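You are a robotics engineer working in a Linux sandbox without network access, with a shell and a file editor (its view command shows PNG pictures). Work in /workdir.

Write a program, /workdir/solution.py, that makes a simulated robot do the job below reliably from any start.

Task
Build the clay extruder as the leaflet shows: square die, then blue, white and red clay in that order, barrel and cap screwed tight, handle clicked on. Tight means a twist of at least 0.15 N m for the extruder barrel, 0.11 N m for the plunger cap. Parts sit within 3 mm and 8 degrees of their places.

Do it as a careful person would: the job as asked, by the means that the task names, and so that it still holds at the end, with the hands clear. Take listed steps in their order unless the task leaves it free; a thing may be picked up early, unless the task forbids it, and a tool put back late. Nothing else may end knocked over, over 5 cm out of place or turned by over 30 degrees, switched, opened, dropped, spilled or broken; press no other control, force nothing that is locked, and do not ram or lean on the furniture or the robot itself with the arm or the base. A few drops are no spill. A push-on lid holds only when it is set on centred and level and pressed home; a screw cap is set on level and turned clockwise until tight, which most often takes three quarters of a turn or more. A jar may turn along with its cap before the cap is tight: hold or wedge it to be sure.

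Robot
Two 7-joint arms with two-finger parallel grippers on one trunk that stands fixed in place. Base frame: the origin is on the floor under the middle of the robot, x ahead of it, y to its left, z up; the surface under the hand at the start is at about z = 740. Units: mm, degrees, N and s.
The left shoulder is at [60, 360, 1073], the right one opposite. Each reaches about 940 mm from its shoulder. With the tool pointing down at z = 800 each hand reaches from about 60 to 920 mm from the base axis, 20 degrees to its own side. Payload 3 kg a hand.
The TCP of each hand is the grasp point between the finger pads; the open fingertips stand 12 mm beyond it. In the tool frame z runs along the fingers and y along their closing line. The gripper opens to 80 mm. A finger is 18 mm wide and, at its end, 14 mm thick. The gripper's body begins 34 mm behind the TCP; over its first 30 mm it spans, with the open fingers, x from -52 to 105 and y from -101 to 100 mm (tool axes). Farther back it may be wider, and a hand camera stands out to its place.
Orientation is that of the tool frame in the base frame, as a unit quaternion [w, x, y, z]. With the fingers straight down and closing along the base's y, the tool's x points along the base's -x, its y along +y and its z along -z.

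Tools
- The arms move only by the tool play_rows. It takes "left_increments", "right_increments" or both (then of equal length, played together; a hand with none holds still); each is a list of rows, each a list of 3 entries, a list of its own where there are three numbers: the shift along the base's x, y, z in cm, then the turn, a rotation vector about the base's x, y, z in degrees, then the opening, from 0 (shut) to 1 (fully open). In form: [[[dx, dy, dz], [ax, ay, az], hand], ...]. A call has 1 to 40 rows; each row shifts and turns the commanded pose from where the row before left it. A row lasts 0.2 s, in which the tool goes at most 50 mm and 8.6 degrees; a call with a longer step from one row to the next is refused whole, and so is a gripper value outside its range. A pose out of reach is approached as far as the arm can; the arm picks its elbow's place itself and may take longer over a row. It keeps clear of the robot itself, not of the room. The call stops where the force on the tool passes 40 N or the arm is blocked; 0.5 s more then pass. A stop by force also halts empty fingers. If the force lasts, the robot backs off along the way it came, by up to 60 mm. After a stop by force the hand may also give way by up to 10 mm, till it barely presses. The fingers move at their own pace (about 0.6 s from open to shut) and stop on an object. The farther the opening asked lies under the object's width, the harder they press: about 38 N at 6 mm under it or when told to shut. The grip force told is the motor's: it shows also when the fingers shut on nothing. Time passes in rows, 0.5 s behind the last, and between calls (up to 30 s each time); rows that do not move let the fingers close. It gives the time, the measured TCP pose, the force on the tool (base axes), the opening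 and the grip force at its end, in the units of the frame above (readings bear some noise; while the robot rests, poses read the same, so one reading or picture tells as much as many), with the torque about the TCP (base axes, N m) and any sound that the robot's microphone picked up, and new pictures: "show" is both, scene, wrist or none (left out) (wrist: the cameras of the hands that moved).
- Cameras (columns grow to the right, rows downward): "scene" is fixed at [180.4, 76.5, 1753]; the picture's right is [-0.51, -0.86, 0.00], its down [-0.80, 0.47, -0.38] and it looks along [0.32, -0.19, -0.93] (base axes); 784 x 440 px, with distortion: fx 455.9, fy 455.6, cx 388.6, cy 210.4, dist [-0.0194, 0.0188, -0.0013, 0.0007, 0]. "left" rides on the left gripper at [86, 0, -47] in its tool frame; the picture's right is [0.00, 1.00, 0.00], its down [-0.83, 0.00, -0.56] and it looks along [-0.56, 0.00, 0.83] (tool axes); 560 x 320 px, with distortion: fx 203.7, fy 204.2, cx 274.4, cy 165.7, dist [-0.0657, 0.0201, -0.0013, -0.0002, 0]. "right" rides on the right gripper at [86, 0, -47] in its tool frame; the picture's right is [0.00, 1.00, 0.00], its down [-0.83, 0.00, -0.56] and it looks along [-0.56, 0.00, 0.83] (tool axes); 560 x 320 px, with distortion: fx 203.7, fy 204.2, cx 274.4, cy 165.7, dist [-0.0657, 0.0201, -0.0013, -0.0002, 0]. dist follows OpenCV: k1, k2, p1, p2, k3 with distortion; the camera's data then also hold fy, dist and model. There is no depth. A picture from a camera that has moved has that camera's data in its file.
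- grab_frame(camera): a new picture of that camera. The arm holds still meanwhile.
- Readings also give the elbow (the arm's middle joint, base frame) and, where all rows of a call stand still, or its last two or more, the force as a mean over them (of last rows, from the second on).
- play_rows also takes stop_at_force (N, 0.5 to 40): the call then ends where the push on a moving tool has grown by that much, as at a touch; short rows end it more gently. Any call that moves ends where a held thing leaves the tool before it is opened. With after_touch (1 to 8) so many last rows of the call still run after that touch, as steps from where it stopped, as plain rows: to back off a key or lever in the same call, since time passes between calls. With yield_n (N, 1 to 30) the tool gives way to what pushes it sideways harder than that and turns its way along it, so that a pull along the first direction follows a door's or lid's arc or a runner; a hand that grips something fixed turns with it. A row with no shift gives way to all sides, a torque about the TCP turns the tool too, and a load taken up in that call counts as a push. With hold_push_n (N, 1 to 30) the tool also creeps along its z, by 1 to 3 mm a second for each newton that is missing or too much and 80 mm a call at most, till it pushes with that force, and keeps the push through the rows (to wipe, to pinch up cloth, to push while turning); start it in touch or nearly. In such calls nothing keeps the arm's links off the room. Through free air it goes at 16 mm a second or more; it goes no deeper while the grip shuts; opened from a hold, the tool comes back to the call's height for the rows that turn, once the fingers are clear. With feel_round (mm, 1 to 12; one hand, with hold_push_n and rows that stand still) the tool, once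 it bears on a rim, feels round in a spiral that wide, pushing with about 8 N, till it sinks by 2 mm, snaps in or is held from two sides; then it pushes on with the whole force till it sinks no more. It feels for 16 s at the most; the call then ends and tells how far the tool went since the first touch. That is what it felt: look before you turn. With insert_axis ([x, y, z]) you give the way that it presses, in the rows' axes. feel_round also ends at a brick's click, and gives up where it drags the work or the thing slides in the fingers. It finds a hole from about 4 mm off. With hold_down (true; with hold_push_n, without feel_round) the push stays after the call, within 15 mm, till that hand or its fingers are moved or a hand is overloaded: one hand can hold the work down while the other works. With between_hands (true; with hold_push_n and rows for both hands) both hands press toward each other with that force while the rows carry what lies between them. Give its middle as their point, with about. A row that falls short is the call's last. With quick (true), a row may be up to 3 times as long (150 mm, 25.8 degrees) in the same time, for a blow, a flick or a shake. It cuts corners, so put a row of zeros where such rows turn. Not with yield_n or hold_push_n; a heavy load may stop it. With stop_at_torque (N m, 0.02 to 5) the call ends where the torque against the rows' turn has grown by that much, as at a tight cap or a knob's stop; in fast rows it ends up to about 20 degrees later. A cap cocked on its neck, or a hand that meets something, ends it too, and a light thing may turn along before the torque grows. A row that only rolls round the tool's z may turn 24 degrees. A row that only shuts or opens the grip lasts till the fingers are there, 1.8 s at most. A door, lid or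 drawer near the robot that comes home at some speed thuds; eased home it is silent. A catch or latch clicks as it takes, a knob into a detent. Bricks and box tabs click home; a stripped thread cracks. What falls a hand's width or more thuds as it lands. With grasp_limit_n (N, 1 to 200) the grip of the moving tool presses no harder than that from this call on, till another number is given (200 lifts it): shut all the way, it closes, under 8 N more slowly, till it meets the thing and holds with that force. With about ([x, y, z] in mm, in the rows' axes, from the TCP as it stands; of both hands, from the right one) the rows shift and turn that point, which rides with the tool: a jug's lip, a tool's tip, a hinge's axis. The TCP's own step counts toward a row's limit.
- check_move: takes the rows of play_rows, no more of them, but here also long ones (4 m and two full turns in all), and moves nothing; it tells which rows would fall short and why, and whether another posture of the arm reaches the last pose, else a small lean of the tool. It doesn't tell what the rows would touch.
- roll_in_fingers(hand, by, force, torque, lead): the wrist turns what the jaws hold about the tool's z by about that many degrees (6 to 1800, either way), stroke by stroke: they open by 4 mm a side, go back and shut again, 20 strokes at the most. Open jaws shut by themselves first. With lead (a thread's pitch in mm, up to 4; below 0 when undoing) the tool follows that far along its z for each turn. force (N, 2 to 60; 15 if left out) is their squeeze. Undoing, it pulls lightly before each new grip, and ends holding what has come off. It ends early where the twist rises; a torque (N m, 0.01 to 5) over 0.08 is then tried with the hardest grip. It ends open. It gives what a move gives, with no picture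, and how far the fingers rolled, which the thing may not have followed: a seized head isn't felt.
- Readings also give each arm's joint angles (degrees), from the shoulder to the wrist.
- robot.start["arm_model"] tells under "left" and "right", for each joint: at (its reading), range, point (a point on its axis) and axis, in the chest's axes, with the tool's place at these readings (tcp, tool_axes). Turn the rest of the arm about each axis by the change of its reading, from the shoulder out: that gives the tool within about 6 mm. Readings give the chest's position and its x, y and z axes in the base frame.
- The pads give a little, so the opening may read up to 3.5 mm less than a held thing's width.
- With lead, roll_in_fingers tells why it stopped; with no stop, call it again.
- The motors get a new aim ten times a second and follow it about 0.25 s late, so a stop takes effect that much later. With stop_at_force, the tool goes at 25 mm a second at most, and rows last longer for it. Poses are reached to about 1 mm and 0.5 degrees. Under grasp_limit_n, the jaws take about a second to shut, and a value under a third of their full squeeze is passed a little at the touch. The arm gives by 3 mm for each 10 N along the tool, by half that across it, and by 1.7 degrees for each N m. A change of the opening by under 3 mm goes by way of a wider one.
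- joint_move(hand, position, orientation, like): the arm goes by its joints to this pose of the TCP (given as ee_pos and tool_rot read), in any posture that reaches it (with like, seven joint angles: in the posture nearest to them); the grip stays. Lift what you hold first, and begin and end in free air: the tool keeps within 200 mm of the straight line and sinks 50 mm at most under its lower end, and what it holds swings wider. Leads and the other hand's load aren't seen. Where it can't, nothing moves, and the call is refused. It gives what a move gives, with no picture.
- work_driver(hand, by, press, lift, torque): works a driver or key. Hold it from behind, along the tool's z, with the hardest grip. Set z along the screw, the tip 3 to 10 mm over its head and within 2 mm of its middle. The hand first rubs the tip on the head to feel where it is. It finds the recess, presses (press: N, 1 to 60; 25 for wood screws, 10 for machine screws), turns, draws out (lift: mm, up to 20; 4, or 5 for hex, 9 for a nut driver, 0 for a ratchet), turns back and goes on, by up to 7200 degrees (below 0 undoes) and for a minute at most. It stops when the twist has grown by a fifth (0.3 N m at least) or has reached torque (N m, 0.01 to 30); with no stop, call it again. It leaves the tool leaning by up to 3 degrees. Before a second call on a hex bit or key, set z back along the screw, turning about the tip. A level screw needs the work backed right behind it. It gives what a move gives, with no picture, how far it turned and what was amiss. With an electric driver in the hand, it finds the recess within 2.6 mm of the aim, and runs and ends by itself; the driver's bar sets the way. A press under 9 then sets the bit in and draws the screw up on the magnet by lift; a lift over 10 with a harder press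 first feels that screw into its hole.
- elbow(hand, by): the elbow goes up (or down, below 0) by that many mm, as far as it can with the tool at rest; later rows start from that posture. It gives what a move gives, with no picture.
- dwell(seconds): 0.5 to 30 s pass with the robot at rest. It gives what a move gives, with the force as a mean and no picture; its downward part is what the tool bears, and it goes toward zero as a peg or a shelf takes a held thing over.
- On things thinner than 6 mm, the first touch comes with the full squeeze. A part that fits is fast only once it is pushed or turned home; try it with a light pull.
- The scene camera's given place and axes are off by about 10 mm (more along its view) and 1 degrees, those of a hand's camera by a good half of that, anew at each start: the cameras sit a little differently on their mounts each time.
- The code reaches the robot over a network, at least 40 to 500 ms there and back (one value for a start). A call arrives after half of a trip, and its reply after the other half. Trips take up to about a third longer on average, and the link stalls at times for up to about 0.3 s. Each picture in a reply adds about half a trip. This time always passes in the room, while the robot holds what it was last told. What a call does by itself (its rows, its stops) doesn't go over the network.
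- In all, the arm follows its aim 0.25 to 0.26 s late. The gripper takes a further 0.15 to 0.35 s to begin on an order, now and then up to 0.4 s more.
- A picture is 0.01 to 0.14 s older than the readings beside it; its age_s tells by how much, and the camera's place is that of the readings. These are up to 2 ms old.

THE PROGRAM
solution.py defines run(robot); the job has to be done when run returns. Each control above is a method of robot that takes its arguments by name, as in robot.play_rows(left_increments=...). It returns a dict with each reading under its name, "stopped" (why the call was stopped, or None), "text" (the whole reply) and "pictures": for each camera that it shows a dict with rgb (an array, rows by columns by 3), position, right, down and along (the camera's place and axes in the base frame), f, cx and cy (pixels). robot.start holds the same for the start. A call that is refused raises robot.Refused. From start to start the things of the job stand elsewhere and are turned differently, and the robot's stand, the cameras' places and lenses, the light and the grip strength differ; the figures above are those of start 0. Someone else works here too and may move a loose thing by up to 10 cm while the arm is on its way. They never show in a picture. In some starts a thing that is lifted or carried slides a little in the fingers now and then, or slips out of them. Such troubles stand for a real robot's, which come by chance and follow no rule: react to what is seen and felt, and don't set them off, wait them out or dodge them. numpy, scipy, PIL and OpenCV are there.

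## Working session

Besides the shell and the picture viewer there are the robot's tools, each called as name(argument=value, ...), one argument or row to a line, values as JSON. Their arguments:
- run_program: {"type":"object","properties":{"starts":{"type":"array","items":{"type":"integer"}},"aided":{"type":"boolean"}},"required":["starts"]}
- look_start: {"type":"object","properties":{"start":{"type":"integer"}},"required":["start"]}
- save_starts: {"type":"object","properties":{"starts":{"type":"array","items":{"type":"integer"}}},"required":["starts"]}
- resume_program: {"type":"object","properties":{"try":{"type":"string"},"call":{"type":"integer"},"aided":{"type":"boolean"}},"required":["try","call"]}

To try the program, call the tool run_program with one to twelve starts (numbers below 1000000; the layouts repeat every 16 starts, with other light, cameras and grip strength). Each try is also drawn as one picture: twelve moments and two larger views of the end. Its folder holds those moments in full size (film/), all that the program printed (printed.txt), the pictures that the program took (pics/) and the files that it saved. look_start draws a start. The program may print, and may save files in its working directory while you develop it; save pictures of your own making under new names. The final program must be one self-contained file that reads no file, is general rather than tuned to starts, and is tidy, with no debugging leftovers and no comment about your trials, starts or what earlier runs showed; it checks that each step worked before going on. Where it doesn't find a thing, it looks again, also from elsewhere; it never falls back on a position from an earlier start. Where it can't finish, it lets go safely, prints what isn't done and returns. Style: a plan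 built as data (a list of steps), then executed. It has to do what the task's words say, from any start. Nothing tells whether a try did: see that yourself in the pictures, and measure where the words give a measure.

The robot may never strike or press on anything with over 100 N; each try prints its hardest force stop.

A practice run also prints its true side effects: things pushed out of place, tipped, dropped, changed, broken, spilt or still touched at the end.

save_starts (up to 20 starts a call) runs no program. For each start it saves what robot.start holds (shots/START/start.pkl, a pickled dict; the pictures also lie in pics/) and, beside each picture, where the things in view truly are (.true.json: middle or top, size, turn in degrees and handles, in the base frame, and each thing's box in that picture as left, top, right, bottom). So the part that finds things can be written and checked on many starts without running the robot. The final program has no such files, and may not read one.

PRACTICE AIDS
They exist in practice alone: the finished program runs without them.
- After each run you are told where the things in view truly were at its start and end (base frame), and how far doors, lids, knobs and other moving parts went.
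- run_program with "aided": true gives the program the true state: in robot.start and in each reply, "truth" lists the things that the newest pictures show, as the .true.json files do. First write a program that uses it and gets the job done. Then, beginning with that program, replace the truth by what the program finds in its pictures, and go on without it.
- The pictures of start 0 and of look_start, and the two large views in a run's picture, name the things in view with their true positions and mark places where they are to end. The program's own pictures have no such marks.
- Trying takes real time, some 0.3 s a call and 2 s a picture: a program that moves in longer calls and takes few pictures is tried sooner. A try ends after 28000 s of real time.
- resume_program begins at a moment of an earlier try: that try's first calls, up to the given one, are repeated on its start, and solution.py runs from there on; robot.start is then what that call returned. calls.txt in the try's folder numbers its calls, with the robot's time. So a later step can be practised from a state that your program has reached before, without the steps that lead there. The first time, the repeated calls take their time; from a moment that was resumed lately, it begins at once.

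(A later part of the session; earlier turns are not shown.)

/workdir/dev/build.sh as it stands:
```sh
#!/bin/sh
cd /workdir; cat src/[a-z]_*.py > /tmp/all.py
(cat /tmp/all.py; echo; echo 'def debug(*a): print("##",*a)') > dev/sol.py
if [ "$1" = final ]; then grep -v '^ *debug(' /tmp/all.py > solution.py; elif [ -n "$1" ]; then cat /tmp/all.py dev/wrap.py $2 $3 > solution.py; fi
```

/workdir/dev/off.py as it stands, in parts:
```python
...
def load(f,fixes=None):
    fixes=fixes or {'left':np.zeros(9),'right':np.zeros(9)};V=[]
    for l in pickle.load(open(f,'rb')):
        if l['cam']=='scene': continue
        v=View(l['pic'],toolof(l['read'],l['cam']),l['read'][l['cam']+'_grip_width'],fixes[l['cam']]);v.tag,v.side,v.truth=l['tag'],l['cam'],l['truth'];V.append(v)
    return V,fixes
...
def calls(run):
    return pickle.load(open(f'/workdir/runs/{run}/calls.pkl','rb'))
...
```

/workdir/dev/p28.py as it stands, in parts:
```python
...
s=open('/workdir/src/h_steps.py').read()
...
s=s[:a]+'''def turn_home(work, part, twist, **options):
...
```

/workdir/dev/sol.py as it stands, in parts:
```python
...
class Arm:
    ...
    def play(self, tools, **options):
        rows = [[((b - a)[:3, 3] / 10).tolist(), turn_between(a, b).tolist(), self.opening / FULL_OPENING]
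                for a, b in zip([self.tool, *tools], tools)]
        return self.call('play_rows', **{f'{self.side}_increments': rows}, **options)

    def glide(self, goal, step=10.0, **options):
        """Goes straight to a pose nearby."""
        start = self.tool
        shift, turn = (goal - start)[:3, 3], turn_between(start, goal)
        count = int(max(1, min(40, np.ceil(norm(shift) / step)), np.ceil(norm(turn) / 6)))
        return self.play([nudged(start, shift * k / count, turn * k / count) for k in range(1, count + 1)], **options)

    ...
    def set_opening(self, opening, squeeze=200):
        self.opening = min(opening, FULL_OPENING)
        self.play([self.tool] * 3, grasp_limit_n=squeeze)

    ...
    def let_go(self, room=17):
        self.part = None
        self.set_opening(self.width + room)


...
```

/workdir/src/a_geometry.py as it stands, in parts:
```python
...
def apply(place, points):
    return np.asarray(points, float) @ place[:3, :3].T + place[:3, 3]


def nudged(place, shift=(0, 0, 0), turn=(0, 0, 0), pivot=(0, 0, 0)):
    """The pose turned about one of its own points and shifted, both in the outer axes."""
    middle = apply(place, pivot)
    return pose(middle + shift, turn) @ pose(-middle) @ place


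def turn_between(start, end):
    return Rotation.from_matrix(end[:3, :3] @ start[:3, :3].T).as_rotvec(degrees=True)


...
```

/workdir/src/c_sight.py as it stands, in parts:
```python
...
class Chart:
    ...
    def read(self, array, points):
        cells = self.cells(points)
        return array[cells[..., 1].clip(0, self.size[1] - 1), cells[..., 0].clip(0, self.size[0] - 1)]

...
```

View /workdir/runs/037_start131/film.png

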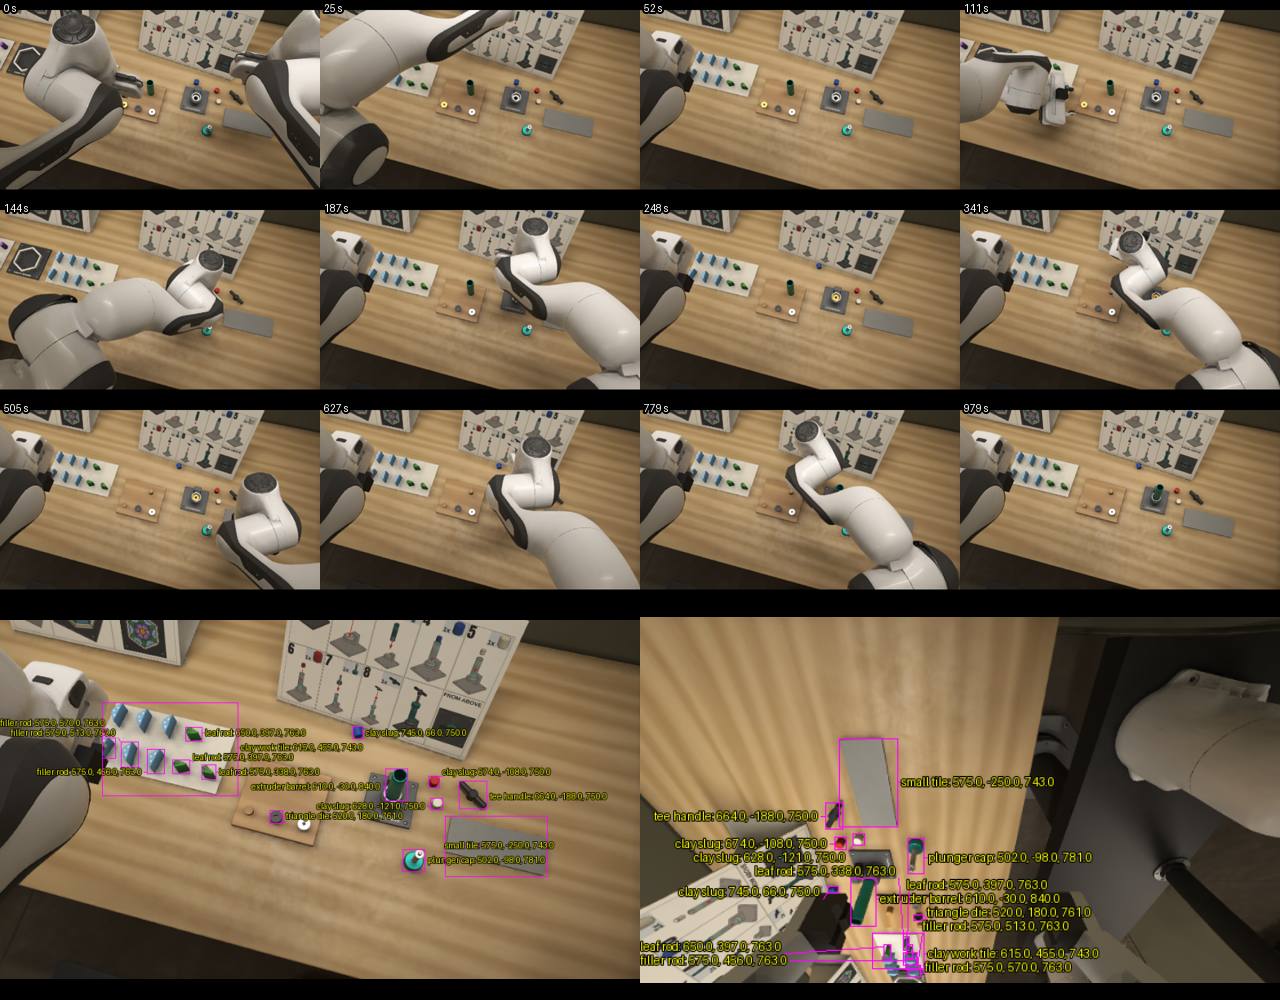

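```bash
cd /workdir/dev; cat > x4.py <<'EOF'

def experiment(robot):
    side=min(('left','right'),key=lambda s:robot.start[s+'_grip_width'])
    class A(Arm):
        def __init__(s):
            s.robot,s.side,s.readings=robot,side,dict(robot.start);s.opening=0;s.part=None;s.last_sound=None
    arm=A();home=arm.tool
    def yaws():
        r=robot.grab_frame(camera='scene');return [(t['name'][:4],t['yaw']) for t in r['truth'] if t['name'] in('plunger cap','extruder barrel')]
    print('start',side,arm.width,arm.read('gripper_force'),home[:3,3].round(1),yaws())
    for tq in (.2,.25,.3,.34,.38,.42,.5):
        arm.glide(home);arm.set_opening(0);start=arm.tool
        pivot=apply(inv(start),np.r_[710,-30,start[2,3]])
        r=arm.play([nudged(start,turn=-k*45/24*Z,pivot=pivot) for k in range(1,25)],stop_at_torque=tq)
        t=turn_between(start,arm.tool)[2];arm.let_go()
        print(tq,(r['stopped'] or 'no stop')[:18],'hand turned',round(t,1),r.get('heard'),r[side+'_ft_torque'],r[side+'_gripper_force'],yaws())
EOF
./build.sh dev dev/x4.py; grep -h "stop_at_torque': 0.42" -B1 ../runs/03[26]*/out.txt | grep -o -E "Tz [-0-9.]+ w [0-9.]+ E -?[0-9]+ \{'stopped': 'stopped in row [0-9]+" | awk '{printf "%s/%s ",$2,$NF}'; python - <<'EOF'
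import pickle,glob
for f in sorted(glob.glob('/workdir/runs/03[26]*/calls.pkl')):
    L=pickle.load(open(f,'rb'))
    print(f.split('/')[-2][9:],[(r[('left' if 'left_increments' in k else 'right')+'_gripper_force'],(r['stopped'] or 'none')[15:17]) for n,k,r,t in L if k.get('stop_at_torque')==.42],end=' ')
EOF
```

```text
-0.14/19 -0.04/14 -0.06/13 -0.07/20 -0.04/11 -0.08/9 0.0/16 -0.09/19 -0.01/12 -0.05/22 -0.07/14 -0.12/12 -0.08/11 -0.01/15 -0.01/13 0.0/11 100 [(26.7, '19')] 101 [(40.8, '14')] 103 [(30.3, '13')] 105 [(25.2, '20')] 107 [(28.7, '11')] 110 [(33.3, '9 ')] 111 [(25.6, '16')] 98 [(21.2, ''), (20.9, ''), (20.9, ''), (21.4, ''), (20.9, ''), (21.2, ''), (21.8, '19')] 112 [(33.8, '12')] 113 [(26.4, '22')] 115 [(35.6, '14')] 118 [(42.2, '12')] 120 [(35.0, '11')] 122 [(36.3, '15')] 124 [(22.8, '13')] 125 [(28.8, '11')] 
```

resume_program(
  try="037_start142",
  call=501,
  aided=true,
)

```text
start 142: the program ran to its end; ended at 1128 s after 36 calls; force stops 0; side effects: extruder cap is still touched; picture: runs/038_start142/film.png
truly, at the start (base frame, mm): square die middle [560.0, 221.0, 761.0], turned -95.0 degrees; clay slug middle [813.0, -39.0, 750.0], turned -21.0 degrees; clay slug middle [718.0, -403.0, 750.0], turned -7.0 degrees; clay slug middle [662.0, -126.0, 750.0], turned 91.0 degrees; extruder barrel middle [632.0, 128.0, 802.0], turned -95.0 degrees; plunger cap middle [808.0, -144.0, 781.0], turned 153.0 degrees; tee handle middle [813.0, -244.0, 750.0], turned 73.0 degrees; triangle die middle [555.0, 164.0, 761.0], turned -95.0 degrees; small tile middle [675.0, -250.0, 743.0], turned -90.0 degrees; die board middle [595.0, 161.0, 755.0], turned -95.0 degrees; leaf rod middle [675.0, 338.0, 763.0], turned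 -103.0 degrees; round die middle [550.0, 108.0, 761.0], turned -95.0 degrees; leaf rod middle [675.0, 397.0, 763.0], turned -80.0 degrees; leaf rod middle [750.0, 397.0, 763.0], turned -91.0 degrees; filler rod middle [675.0, 456.0, 763.0], turned -97.0 degrees; filler rod middle [755.0, 456.0, 763.0], turned -90.0 degrees
truly, at the end (base frame, mm): square die middle [710.0, -30.0, 785.0], turned -90.0 degrees; clay slug middle [710.0, -29.0, 798.0], turned -46.0 degrees; clay slug middle [710.0, -30.0, 818.0], turned -5.0 degrees; clay slug middle [710.0, -30.0, 838.0], turned 82.0 degrees; extruder barrel middle [710.0, -30.0, 840.0], turned -111.0 degrees; plunger cap middle [710.0, -30.0, 925.0], turned 169.0 degrees; tee handle middle [813.0, -244.0, 750.0], turned 73.0 degrees; round die middle [550.0, 108.0, 761.0], turned -95.0 degrees; die board middle [595.0, 161.0, 755.0], turned -95.0 degrees; small tile middle [675.0, -250.0, 743.0], turned -90.0 degrees; triangle die middle [555.0, 164.0, 761.0], turned -95.0 degrees; leaflet middle [991.0, -116.0, 873.0], turned -84.0 degrees; filler rod middle [755.0, 456.0, 763.0], turned -90.0 degrees; filler rod middle [755.0, 513.0, 763.0], turned -91.0 degrees; leaf rod middle [750.0, 397.0, 763.0], turned -91.0 degrees; filler rod middle [755.0, 570.0, 763.0], turned -93.0 degrees
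start left 0.0 14.3 [ 420.3  385.3 1089.6] [('extr', -111.0), ('plun', 169.0)]
0.2 no stop hand turned -44.9 None [0.0, 0.02, 0.01] 13.9 [('extr', -111.0), ('plun', 169.0)]
0.25 no stop hand turned -45.1 None [0.01, 0.02, 0.02] 16.2 [('extr', -111.0), ('plun', 169.0)]
0.3 no stop hand turned -45.0 None [0.01, 0.0, 0.01] 16.0 [('extr', -111.0), ('plun', 169.0)]
0.34 no stop hand turned -45.1 None [0.01, -0.03, -0.01] 16.1 [('extr', -111.0), ('plun', 169.0)]
0.38 no stop hand turned -45.0 None [0.02, 0.03, -0.01] 15.8 [('extr', -111.0), ('plun', 169.0)]
0.42 no stop hand turned -44.8 None [0.05, 0.0, -0.01] 15.3 [('extr', -111.0), ('plun', 169.0)]
0.5 no stop hand turned -45.1 None [0.04, -0.01, -0.01] 15.9 [('extr', -111.0), ('plun', 169.0)]
calls 36 real 237 cpu 0
```

```bash
cd /workdir/dev; sed -i "s/side=min(('left','right'),key=lambda s:robot.start\[s+'_grip_width'\])/side='right'/; s/for tq in (.2,.25,.3,.34,.38,.42,.5)/for tq in (.42,.36,.32,.28,.28,.24,.24,.2)/" x4.py; ./build.sh dev dev/x4.py; python - <<'EOF'
import pickle,glob,numpy as np
for f in sorted(glob.glob('/workdir/runs/02[789]*/calls.pkl')+glob.glob('/workdir/runs/03[26]*/calls.pkl')):
    L=pickle.load(open(f,'rb'));o={}
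    for n,k,r,t in L:
        if k.get('stop_at_torque'):
            s='left' if 'left_increments' in k else 'right';o.setdefault((k['stop_at_torque'],s[0]),[]).append((r[s+'_gripper_force'],bool(r['stopped'])))
    print(f.split('/')[-2][9:],' '.join('%.2f%s:%dN x%d%s'%(*k,np.median([a for a,b in v]),len(v),'' if v[-1][1] else '!') for k,v in o.items()),end=' | ')
EOF
```

```text
64 0.22r:23N x1! 0.12r:23N x1! 0.30r:21N x1 | 65 0.22r:33N x1! 0.12r:34N x1! 0.30l:34N x1 | 66 0.22l:41N x1! 0.12r:42N x1! 0.30r:41N x1 | 67 0.22r:24N x1! 0.12r:25N x1! 0.30l:24N x1 | 68 0.22r:23N x1! 0.12r:22N x1! 0.30r:23N x1 | 69 0.22r:31N x1! 0.12r:31N x1! 0.30r:31N x1 | 70 0.22r:29N x1! 0.12r:29N x1! 0.30r:29N x1 | 71 0.22r:26N x1! 0.12r:26N x1! 0.30r:25N x1 | 72 0.22r:26N x1! 0.12r:27N x1! 0.30r:26N x1 | 73  | 74 0.22r:35N x1! 0.12r:36N x1! 0.30l:35N x1 | 75 0.22r:40N x1! | 76 0.22r:34N x1! 0.12r:34N x1! 0.30r:33N x1 | 77 0.22r:37N x1! 0.12r:37N x1! 0.30l:38N x1 | 78 0.22r:40N x1! 0.12r:40N x1! 0.30r:41N x1 | 79 0.22r:36N x1! 0.12r:35N x1! 0.30r:34N x1 | 73 0.22r:43N x8 0.12r:44N x8 0.30l:43N x1 | 74 0.22r:35N x8 0.12r:36N x8 0.30l:35N x1 | 75 0.22r:40N x8 0.12r:39N x8 0.30r:40N x1 | 82 0.22r:26N x8 0.12r:25N x8 0.30r:26N x1 | 100 0.22r:28N x8 0.12r:27N x8 0.42r:26N x1 | 101 0.22r:40N x8 0.12r:41N x8 0.42r:40N x1 | 103 0.22r:29N x8 0.12r:29N x8 0.42r:30N x1 | 105 0.22r:25N x8 0.12r:24N x8 0.42r:25N x1 | 107 0.22r:29N x8 0.12r:28N x8 0.42r:28N x1 | 110 0.22r:32N x8 0.12r:33N x8 0.42r:33N x1 | 111 0.22r:25N x8 0.12r:26N x8 0.42r:25N x1 | 98 0.22r:20N x8 0.12r:21N x8 0.42r:21N x7 | 112 0.22r:33N x8 0.12r:33N x8 0.42r:33N x1 | 113 0.22l:28N x8 0.12r:27N x8 0.42r:26N x1 | 115 0.22r:37N x8 0.12r:36N x8 0.42r:35N x1 | 118 0.22r:42N x8 0.12r:41N x8 0.42l:42N x1 | 120 0.22r:35N x8 0.12r:35N x8 0.42r:35N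 x1 | 122 0.22r:36N x8 0.12r:36N x8 0.42r:36N x1 | 124 0.22r:22N x8 0.12r:23N x8 0.42r:22N x1 | 125 0.22r:29N x8 0.12r:29N x8 0.42r:28N x1 | 
```

resume_program(
  try="037_start142",
  call=501,
  aided=true,
)

```text
start 142: the program ran to its end; ended at 1082 s after 41 calls; force stops 0; side effects: none; picture: runs/039_start142/film.png
truly, at the start (base frame, mm): square die middle [560.0, 221.0, 761.0], turned -95.0 degrees; clay slug middle [813.0, -39.0, 750.0], turned -21.0 degrees; clay slug middle [718.0, -403.0, 750.0], turned -7.0 degrees; clay slug middle [662.0, -126.0, 750.0], turned 91.0 degrees; extruder barrel middle [632.0, 128.0, 802.0], turned -95.0 degrees; plunger cap middle [808.0, -144.0, 781.0], turned 153.0 degrees; tee handle middle [813.0, -244.0, 750.0], turned 73.0 degrees; triangle die middle [555.0, 164.0, 761.0], turned -95.0 degrees; small tile middle [675.0, -250.0, 743.0], turned -90.0 degrees; die board middle [595.0, 161.0, 755.0], turned -95.0 degrees; leaf rod middle [675.0, 338.0, 763.0], turned -103.0 degrees; round die middle [550.0, 108.0, 761.0], turned -95.0 degrees; leaf rod middle [675.0, 397.0, 763.0], turned -80.0 degrees; leaf rod middle [750.0, 397.0, 763.0], turned -91.0 degrees; filler rod middle [675.0, 456.0, 763.0], turned -97.0 degrees; filler rod middle [755.0, 456.0, 763.0], turned -90.0 degrees
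truly, at the end (base frame, mm): extruder barrel middle [710.0, -30.0, 840.0], turned -120.0 degrees; plunger cap middle [710.0, -30.0, 925.0], turned 149.0 degrees; tee handle middle [813.0, -244.0, 750.0], turned 73.0 degrees; round die middle [550.0, 108.0, 761.0], turned -95.0 degrees; die board middle [595.0, 161.0, 755.0], turned -95.0 degrees; small tile middle [675.0, -250.0, 743.0], turned -90.0 degrees; triangle die middle [555.0, 164.0, 761.0], turned -95.0 degrees; leaflet middle [991.0, -116.0, 873.0], turned -84.0 degrees; leaf rod middle [675.0, 338.0, 763.0], turned -103.0 degrees; leaf rod middle [675.0, 397.0, 763.0], turned -80.0 degrees; filler rod middle [675.0, 456.0, 763.0], turned -97.0 degrees; filler rod middle [675.0, 513.0, 763.0], turned -85.0 degrees; leaf rod middle [750.0, 397.0, 763.0], turned -91.0 degrees
start right 35.4 20.2 [708.2 -28.6 897.3] [('extr', -111.0), ('plun', 169.0)]
0.42 no stop hand turned -44.4 None [0.03, -0.02, 0.16] 20.2 [('extr', -117.0), ('plun', 150.0)]
0.36 no stop hand turned -44.6 None [-0.02, 0.0, 0.25] 19.9 [('extr', -119.0), ('plun', 148.0)]
0.32 stopped in row 6 ( hand turned -9.9 None [-0.02, -0.01, -0.07] 19.6 [('extr', -120.0), ('plun', 148.0)]
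0.28 stopped in row 4 ( hand turned -5.1 None [0.01, 0.0, -0.01] 20.2 [('extr', -120.0), ('plun', 148.0)]
0.28 stopped in row 4 ( hand turned -5.4 None [-0.01, 0.0, -0.03] 20.3 [('extr', -120.0), ('plun', 148.0)]
0.24 stopped in row 3 ( hand turned -3.6 None [-0.02, 0.05, -0.02] 19.8 [('extr', -120.0), ('plun', 147.0)]
0.24 stopped in row 2 ( hand turned -0.9 None [0.0, 0.01, -0.15] 20.0 [('extr', -120.0), ('plun', 148.0)]
0.2 stopped in row 3 ( hand turned -1.3 None [0.0, -0.01, -0.02] 19.2 [('extr', -120.0), ('plun', 149.0)]
calls 41 real 73 cpu 0
```

```bash
cd /workdir; wc -l src/*; cat dev/build.sh
```

```text
  145 src/a_geometry.py
   87 src/b_things.py
  231 src/c_sight.py
  220 src/d_find.py
  296 src/e_motion.py
  229 src/f_cell.py
  231 src/g_handle.py
  178 src/h_steps.py
   55 src/z_run.py
 1672 total
#!/bin/sh
cd /workdir; cat src/[a-z]_*.py > /tmp/all.py
(cat /tmp/all.py; echo; echo 'def debug(*a): print("##",*a)') > dev/sol.py
if [ "$1" = final ]; then grep -v '^ *debug(' /tmp/all.py > solution.py; elif [ -n "$1" ]; then cat /tmp/all.py dev/wrap.py $2 $3 > solution.py; fi
```

```bash
cd /workdir; cat src/b_things.py src/h_steps.py src/z_run.py
```

```text
# ---------------------------------------------------------------------------- the things

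LYING = pose(turn=90 * Y)
FLIPPED = pose(turn=179.9 * X)
YAW_STEP = 15
YAWS = np.arange(0, 360, YAW_STEP)


@dataclass(frozen=True, eq=False)
class Grip:
    """A way to hold a part. The hand may turn to the rolls about the z of the pads' frame, and pitch."""
    pads: np.ndarray       # the frame of the pads' middle in the part's
    width: float
    rolls: tuple = tuple(YAWS)
    max_pitch: float = 45
    cost: float = 0

    def tool(self, roll, pitch):
        return self.pads @ facing(roll, pitch) @ pose(-3 * Z)


@dataclass(frozen=True, eq=False)
class Part:
    name: str
    length: float
    pieces: list
    stances: list          # how it may rest, lying last: (pose over the table, yaw after which it looks the same)
    grips: list
    period: float = 0      # yaw after which it looks the same; 0 for a round part
    two_ended: bool = False
    squeeze: float = 200

    @property
    def solid(self):
        return [piece for piece in self.pieces if not piece.flat]

    @property
    def corners(self):
        return np.vstack([piece.corners for piece in self.solid])

    @property
    def middle(self):
        return self.length / 2 * Z


def slug(colour):
    as_it_lies = Grip(pose((-3, 0, 10), -90 * Y), 19.5, (0, 90, 180, 270), 30)
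    return Part(colour + ' clay', 20, [cylinder(9.4, 0, 19.7, colour, 1.4), disc(9.45, 1.4), disc(9.45, 18.3)],
                [(pose(), 0), (pose(6 * Z), 0), (pose((-10, 0, 9.5)) @ LYING, 180)],
                [Grip(pose(18 * Z), 19), Grip(pose(22 * Z), 19, max_pitch=30, cost=3), as_it_lies],
                two_ended=True, squeeze=25)


SQUARE_HOLE = block((-3.7, 3.7), (-3.7, 3.7), (5.6, 5.6))
DIE = Part('square die', 6, [cylinder(12.4, 0, 5.6, 'brass', 0.2), disc(12.3, 5.6), SQUARE_HOLE],
           [(pose(18 * Z), 0), (pose(), 0)],
           [Grip(pose(8.5 * Z), 25, max_pitch=30), Grip(pose(11 * Z), 25, max_pitch=30, cost=1)],
           period=90, two_ended=True)
BARREL = Part('barrel', 105, [cylinder(12.8, 0, 104.7, 'green', 0.5)],
              [(pose(10 * Z), 0), (pose((-52, 0, 13)) @ LYING, 180)],
              [Grip(pose(93 * Z), 26, max_pitch=90), Grip(pose(12 * Z) @ FLIPPED, 26, max_pitch=60)])
BLUE, WHITE, RED = slug('blue'), slug('white'), slug('red')
CAP = Part('cap', 83, [cylinder(17.9, 0, 18.6, 'teal', 1), cylinder(5.4, 18.6, 69.6, 'steel'),
                       cylinder(7.8, 69.6, 73.8, 'steel'), cylinder(3.4, 73.8, 82, 'steel')],
           [(pose(), 0), (pose((-10, 0, 19), 99 * Y), 360)], [Grip(pose(54 * Z), 10.5, max_pitch=97.5)])
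HANDLE = Part('handle', 20,
              [cylinder(9.7, 0, 19.2, 'black', 1), cylinder(5.6, -34.6, 34.6, 'black', 2, pose(13.6 * Z) @ LYING)],
              [(pose(), 180)],
              [Grip(pose(15 * Z), 20, (0, 180), 15), Grip(pose(15 * Z), 20, (15, 165, 195, 345), 15, cost=2),
               Grip(pose(17 * Z), 70, (90, 270), cost=2.5)], period=180)
PARTS = [DIE, BARREL, BLUE, WHITE, RED, CAP, HANDLE]

# The stand's frame lies on the table under its cup, with x toward the post.
PLATE = block((-44.6, 54.6), (-49.6, 49.6), (1, 6.4), 'dark')
RIM_HEIGHT = 56.0
PLATE_AND_RIM = [PLATE, disc(17.45, RIM_HEIGHT), disc(14.84, RIM_HEIGHT)]
STAND_BODY = [cylinder(22, 33, 47), cylinder(17.4, 47, RIM_HEIGHT - 0.2), block((22, 46), (-13, 13), (6, 53))]

TILE = [block((-37.5, 37.5), (-95, 95), (0, 6))]
BOARD_PEGS = {DIE: np.array([-40, 57, 18]), BARREL: np.array([40, -30, 10])}
BOARD = [block((-75, 75), (-85, 85), (0, 10)), cylinder(10, 10, 30, place=pose((40, -30, 0))),
         *[cylinder(radius, 10, top, place=pose((-40, y, 0)))
           for y, radius, top in ((57, 6, 18), (0, 13, 24), (-57, 13, 24))]]
LEAFLET = [Piece(np.array([(0.58 * up, side, up) for up in (1.0, 265.0) for side in (-210, 210)]))]
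GROUNDS = np.array([0, 6, 10, 18])  # heights of the table, the tile or plate, the board and its pegs


# ---------------------------------------------------------------------------- the steps

MAX_STROKES = 10


@dataclass(frozen=True)
class Seat:
    """Heights over the table of a part's foot: at the opening that takes it, surely in it, and in its place."""
    part: Part
    mouth: float
    entry: float
    home: float


@dataclass(frozen=True)
class Twist:
    """Where over its foot the fingers hold a part, the torque (N m) to turn it to, and the turn of one stroke."""
    height: float
    width: float
    torque: float
    stroke: int = 150
    pitch: float = 0


def at_height(work, height):
    """A pose on the stand's axis, with x along the stand's front edge."""
    return raised(work.stand, height) @ spin(90)


def clear_the_way(work, seats):
    """Moves the parts aside that would be hard to take once the extruder stands tall beside them."""
    for number, seat in enumerate(seats[1:], 1):
        part, goal = seat.part, at_height(work, seat.mouth)
        built = [(earlier.part.pieces, at_height(work, earlier.home)) for earlier in seats[:number]]
        later = partial(work.relief, *[earlier.part for earlier in seats[:number + 1]], more=built)
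        ways = transfers(work, part, work.places[part], goal, later(), later()) if part in work.places else []
        if easiest(ways) > AWKWARD:
            make_handy(work, part, goal, later, AWKWARD)


def lies_inside(work, seat):
    """Looks down the stand's axis: is the part the topmost thing in there?"""
    point = at_height(work, seat.mouth)[:3, 3]
    view = work.look(work.nearest_arm(point), point, 180, -34, 115, overhead=True)
    if seat.part is DIE:
        return shows_square_hole(view, at_height(work, seat.home))
    return shade_inside(view, at_height(work, seat.home + seat.part.length)) is seat.part


def drop_in(work, seat):
    """Feeds a part into the opening as far as the fingers allow, lets it drop, and feels whether it has gone."""
    part = seat.part
    if part not in work.places and lies_inside(work, seat):
        return
    arm, mouth = fetch(work, part, at_height(work, seat.mouth))
    width, depth = arm.width + 1, apply(inv(arm.held), finger_points(arm.width))[:, 2].min() - 1.2
    for _ in range(3):
        feed(arm, mouth, depth, min(depth - 1.5, seat.mouth - seat.entry))
        arm.let_go()
        arm.glide(raised(arm.tool, 2))
        if not arm.shut_on(part, width):
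            break
        debug('STUCK', part.name)
        arm.part = part
        carry(work, arm, [mouth])
    else:
        raise Failed(f'the {part.name} sticks in the opening')
    if not lies_inside(work, seat):
        raise Failed(f'the {part.name} does not lie in its place')


def height_on_stand(work, seat):
    """Looks for the part on the stand. Gives its foot's height if it stands square on the axis, else None."""
    part, home = seat.part, at_height(work, seat.home)
    work.fixtures[part] = part.pieces, raised(home, 5)
    views, blockers = work.look_twice(part, home, 0), work.blockers(part)
    places = [fit_part(part, views, raised(home, lift), (2, 2, 3, 3, 3, 5), (4, 2.5, 1.5), blockers)
              for lift in (0, 5, 10)]
    score, place = max(((agreement(part, views, place, blockers), place) for place in places), key=lambda fit: fit[0])
    debug('on stand', part.name, (place - home)[:3, 3].round(1), 'tilt', round(tilt(place), 1), 'yaw', round(bearing(place[:, 0]) - bearing(home[:, 0]), 1), round(score, 2))
    if score < SEEN:
        return None
    height = place[2, 3] - work.table
    if norm(apply(place, part.middle)[:2] - home[:2, 3]) > 5 or tilt(place) > 6 or height > seat.mouth - 1:
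        work.note(part, place)
        return None
    work.fixtures[part] = part.pieces, at_height(work, height)
    return height


def grip_mounted(work, part, twist):
    """Grips a part that stands on the stand's axis, so that the hand is free to turn it by a stroke."""
    place = work.fixtures[part][1]
    grips = [pose(place[:3, 3] + (twist.height - 3) * Z) @ facing(yaw, twist.pitch) @ pose(-3 * Z) for yaw in YAWS]
    without, opening, options = work.relief(part), twist.width + 17, []
    for arm in work.arms:
        joints = arm.linkage.solve(np.array(grips))
        costs = arm.linkage.strain(joints, without, opening)
        for k, grip in enumerate(grips):
            swept = np.arange(k, k - twist.stroke // YAW_STEP - 1, -1)
            if abs(np.diff(joints[swept], axis=0)).max() < 45 and costs[swept].max() < np.inf:
                options.append((costs[swept].max() + costs[k] / 10, arm, grip))
    for _, arm, grip in sorted(options, key=lambda option: option[0])[:12]:
        with suppress(NoWay):
            work.go(arm, [raised(grip, part.length - twist.height + 28)], work.relief(), opening)
            break
    else:
        raise NoWay(f'no way to grip the {part.name}')
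    reach_down(arm, part, grip)
    arm.settle(grip, 0.5)
    arm.set_opening(0)
    if abs(arm.width + 1 - twist.width) > 3:
        raise Failed(f'the fingers missed the {part.name}')
    return arm


def turn_home(work, part, twist, **options):
    """Turns a mounted part clockwise, stroke by stroke, till it resists with the torque. Tells whether it came to."""
    for _ in range(MAX_STROKES):
        arm = grip_mounted(work, part, twist)
        start = arm.tool
        pivot = apply(inv(start), np.r_[work.stand[:2, 3], start[2, 3]])
        tools = [nudged(start, turn=-turn * Z, pivot=pivot) for turn in np.linspace(0, twist.stroke, 25)[1:]]
        stopped = arm.play(tools, stop_at_torque=twist.torque, **options)['stopped']
        debug('stroke', part.name, (stopped or '')[:17], round(arm.tool[2, 3], 1), arm.read('ft_torque'), arm.read('force'), arm.read('joint angles')[[0, 2, 6]])
        arm.let_go()
        if 'torque grew' in (stopped or ''):
            return True
    return False


def screw_on(work, seat, twist):
    """Stands a part on the start of its thread, unless it is there already, and screws it down.

    The barrel looks the same from both ends, but only one of them bites: the other sinks right in and spins.
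    """
    part, sank = seat.part, False
    if part in work.places or height_on_stand(work, seat) is None:
        arm, mouth = fetch(work, part, at_height(work, seat.mouth))
        feed(arm, mouth, seat.mouth - seat.home, seat.mouth - seat.entry)
        arm.let_go()
        if (height := height_on_stand(work, seat)) is None:
            raise Failed(f'the {part.name} does not stand square on its thread')
        sank = height < seat.home + 1
    if not turn_home(work, part, twist, hold_push_n=6) and sank and part is BARREL:
        work.note(part, at_height(work, seat.home + part.length) @ FLIPPED)
        raise Failed(f'the {part.name} is upside down')
    if (height_on_stand(work, seat) or np.inf) > seat.home + 1:
        raise Failed(f'the {part.name} is not screwed home')
    work.fixtures[part] = part.pieces, at_height(work, seat.home)


def tighten(work, part, twist):
    """Turns a part on till it resists with the torque, and with it all threads under it."""
    if not turn_home(work, part, twist):
        raise Failed(f'the {part.name} does not get tight')


def click_on(work, seat):
    """Presses the handle on till it is heard to snap, and lets go without a pull, which would pop it off."""
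    part = seat.part
    arm, mouth = fetch(work, part, at_height(work, seat.mouth))
    arm.last_sound = None
    feed(arm, mouth, seat.mouth - seat.home + 2, seat.mouth - seat.entry)
    for push in (10, 20, 28):
        arm.play([arm.tool] * 4, hold_push_n=push, insert_axis=[0, 0, -1])
        if arm.last_sound == 'snap':
            break
    else:
        raise Failed(f'the {part.name} does not click on')
    arm.let_go()
    if (height := height_on_stand(work, seat)) is None:
        raise Failed(f'the {part.name} does not sit in its place')
    if height > seat.home + 1 or arm.last_sound == 'pop':
        work.note(part, at_height(work, height))
        raise Failed(f'the {part.name} has come loose')


# ---------------------------------------------------------------------------- the plan

@dataclass(frozen=True)
class Step:
    """An action on the workplace, which raises Failed unless it sees or feels that it has worked."""
    name: str
    action: Callable
    arguments: tuple = ()
    needed: bool = True


SEATS = {seat.part: seat for seat in [
    Seat(DIE, RIM_HEIGHT, 53, 42), Seat(BARREL, RIM_HEIGHT, 53.5, 48),
    Seat(BLUE, 153, 147, 48), Seat(WHITE, 153, 147, 68), Seat(RED, 153, 147, 88),
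    Seat(CAP, 153, 149.5, 143.5), Seat(HANDLE, 226.5, 223, 218)]}
PLAN = [
    Step('find the stand and the parts', Workplace.take_stock),
    Step('lay the square die in the cup', drop_in, (SEATS[DIE],)),
    Step('clear the way', clear_the_way, ([SEATS[part] for part in PARTS[1:]],), needed=False),
    Step('screw the barrel in', screw_on, (SEATS[BARREL], Twist(88, 26, 0.22))),
    Step('drop in the blue clay', drop_in, (SEATS[BLUE],)),
    Step('drop in the white clay', drop_in, (SEATS[WHITE],)),
    Step('drop in the red clay', drop_in, (SEATS[RED],)),
    Step('screw the cap on', screw_on, (SEATS[CAP], Twist(70.5, 16, 0.12))),
    Step('tighten the cap and the barrel', tighten, (CAP, Twist(14, 36, 0.42, stroke=45, pitch=-45))),
    Step('click the handle on', click_on, (SEATS[HANDLE],)),
]
ATTEMPTS = 6


def attempt(work, step):
    """Tries a step till it has worked, freeing the hands after each failure. Tells whether it has."""
    for _ in range(ATTEMPTS):
        try:
            debug('STEP', step.name)
            step.action(work, *step.arguments)
            return True
        except (Failed, work.robot.Refused) as trouble:
            print(f'{step.name}: {trouble}')
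            debug('TROUBLE', trouble)
            for arm in work.arms * 2:
                with suppress(Failed, work.robot.Refused):
                    free_hand(work, arm)
    return False


def run(robot):
    work = Workplace(robot)
    for number, step in enumerate(PLAN):
        if not attempt(work, step) and step.needed:
            print('Not done:', '; '.join(left.name for left in PLAN[number:] if left.needed))
            break
    for arm in work.arms:
        with suppress(Failed, robot.Refused):
            work.park(arm)
```

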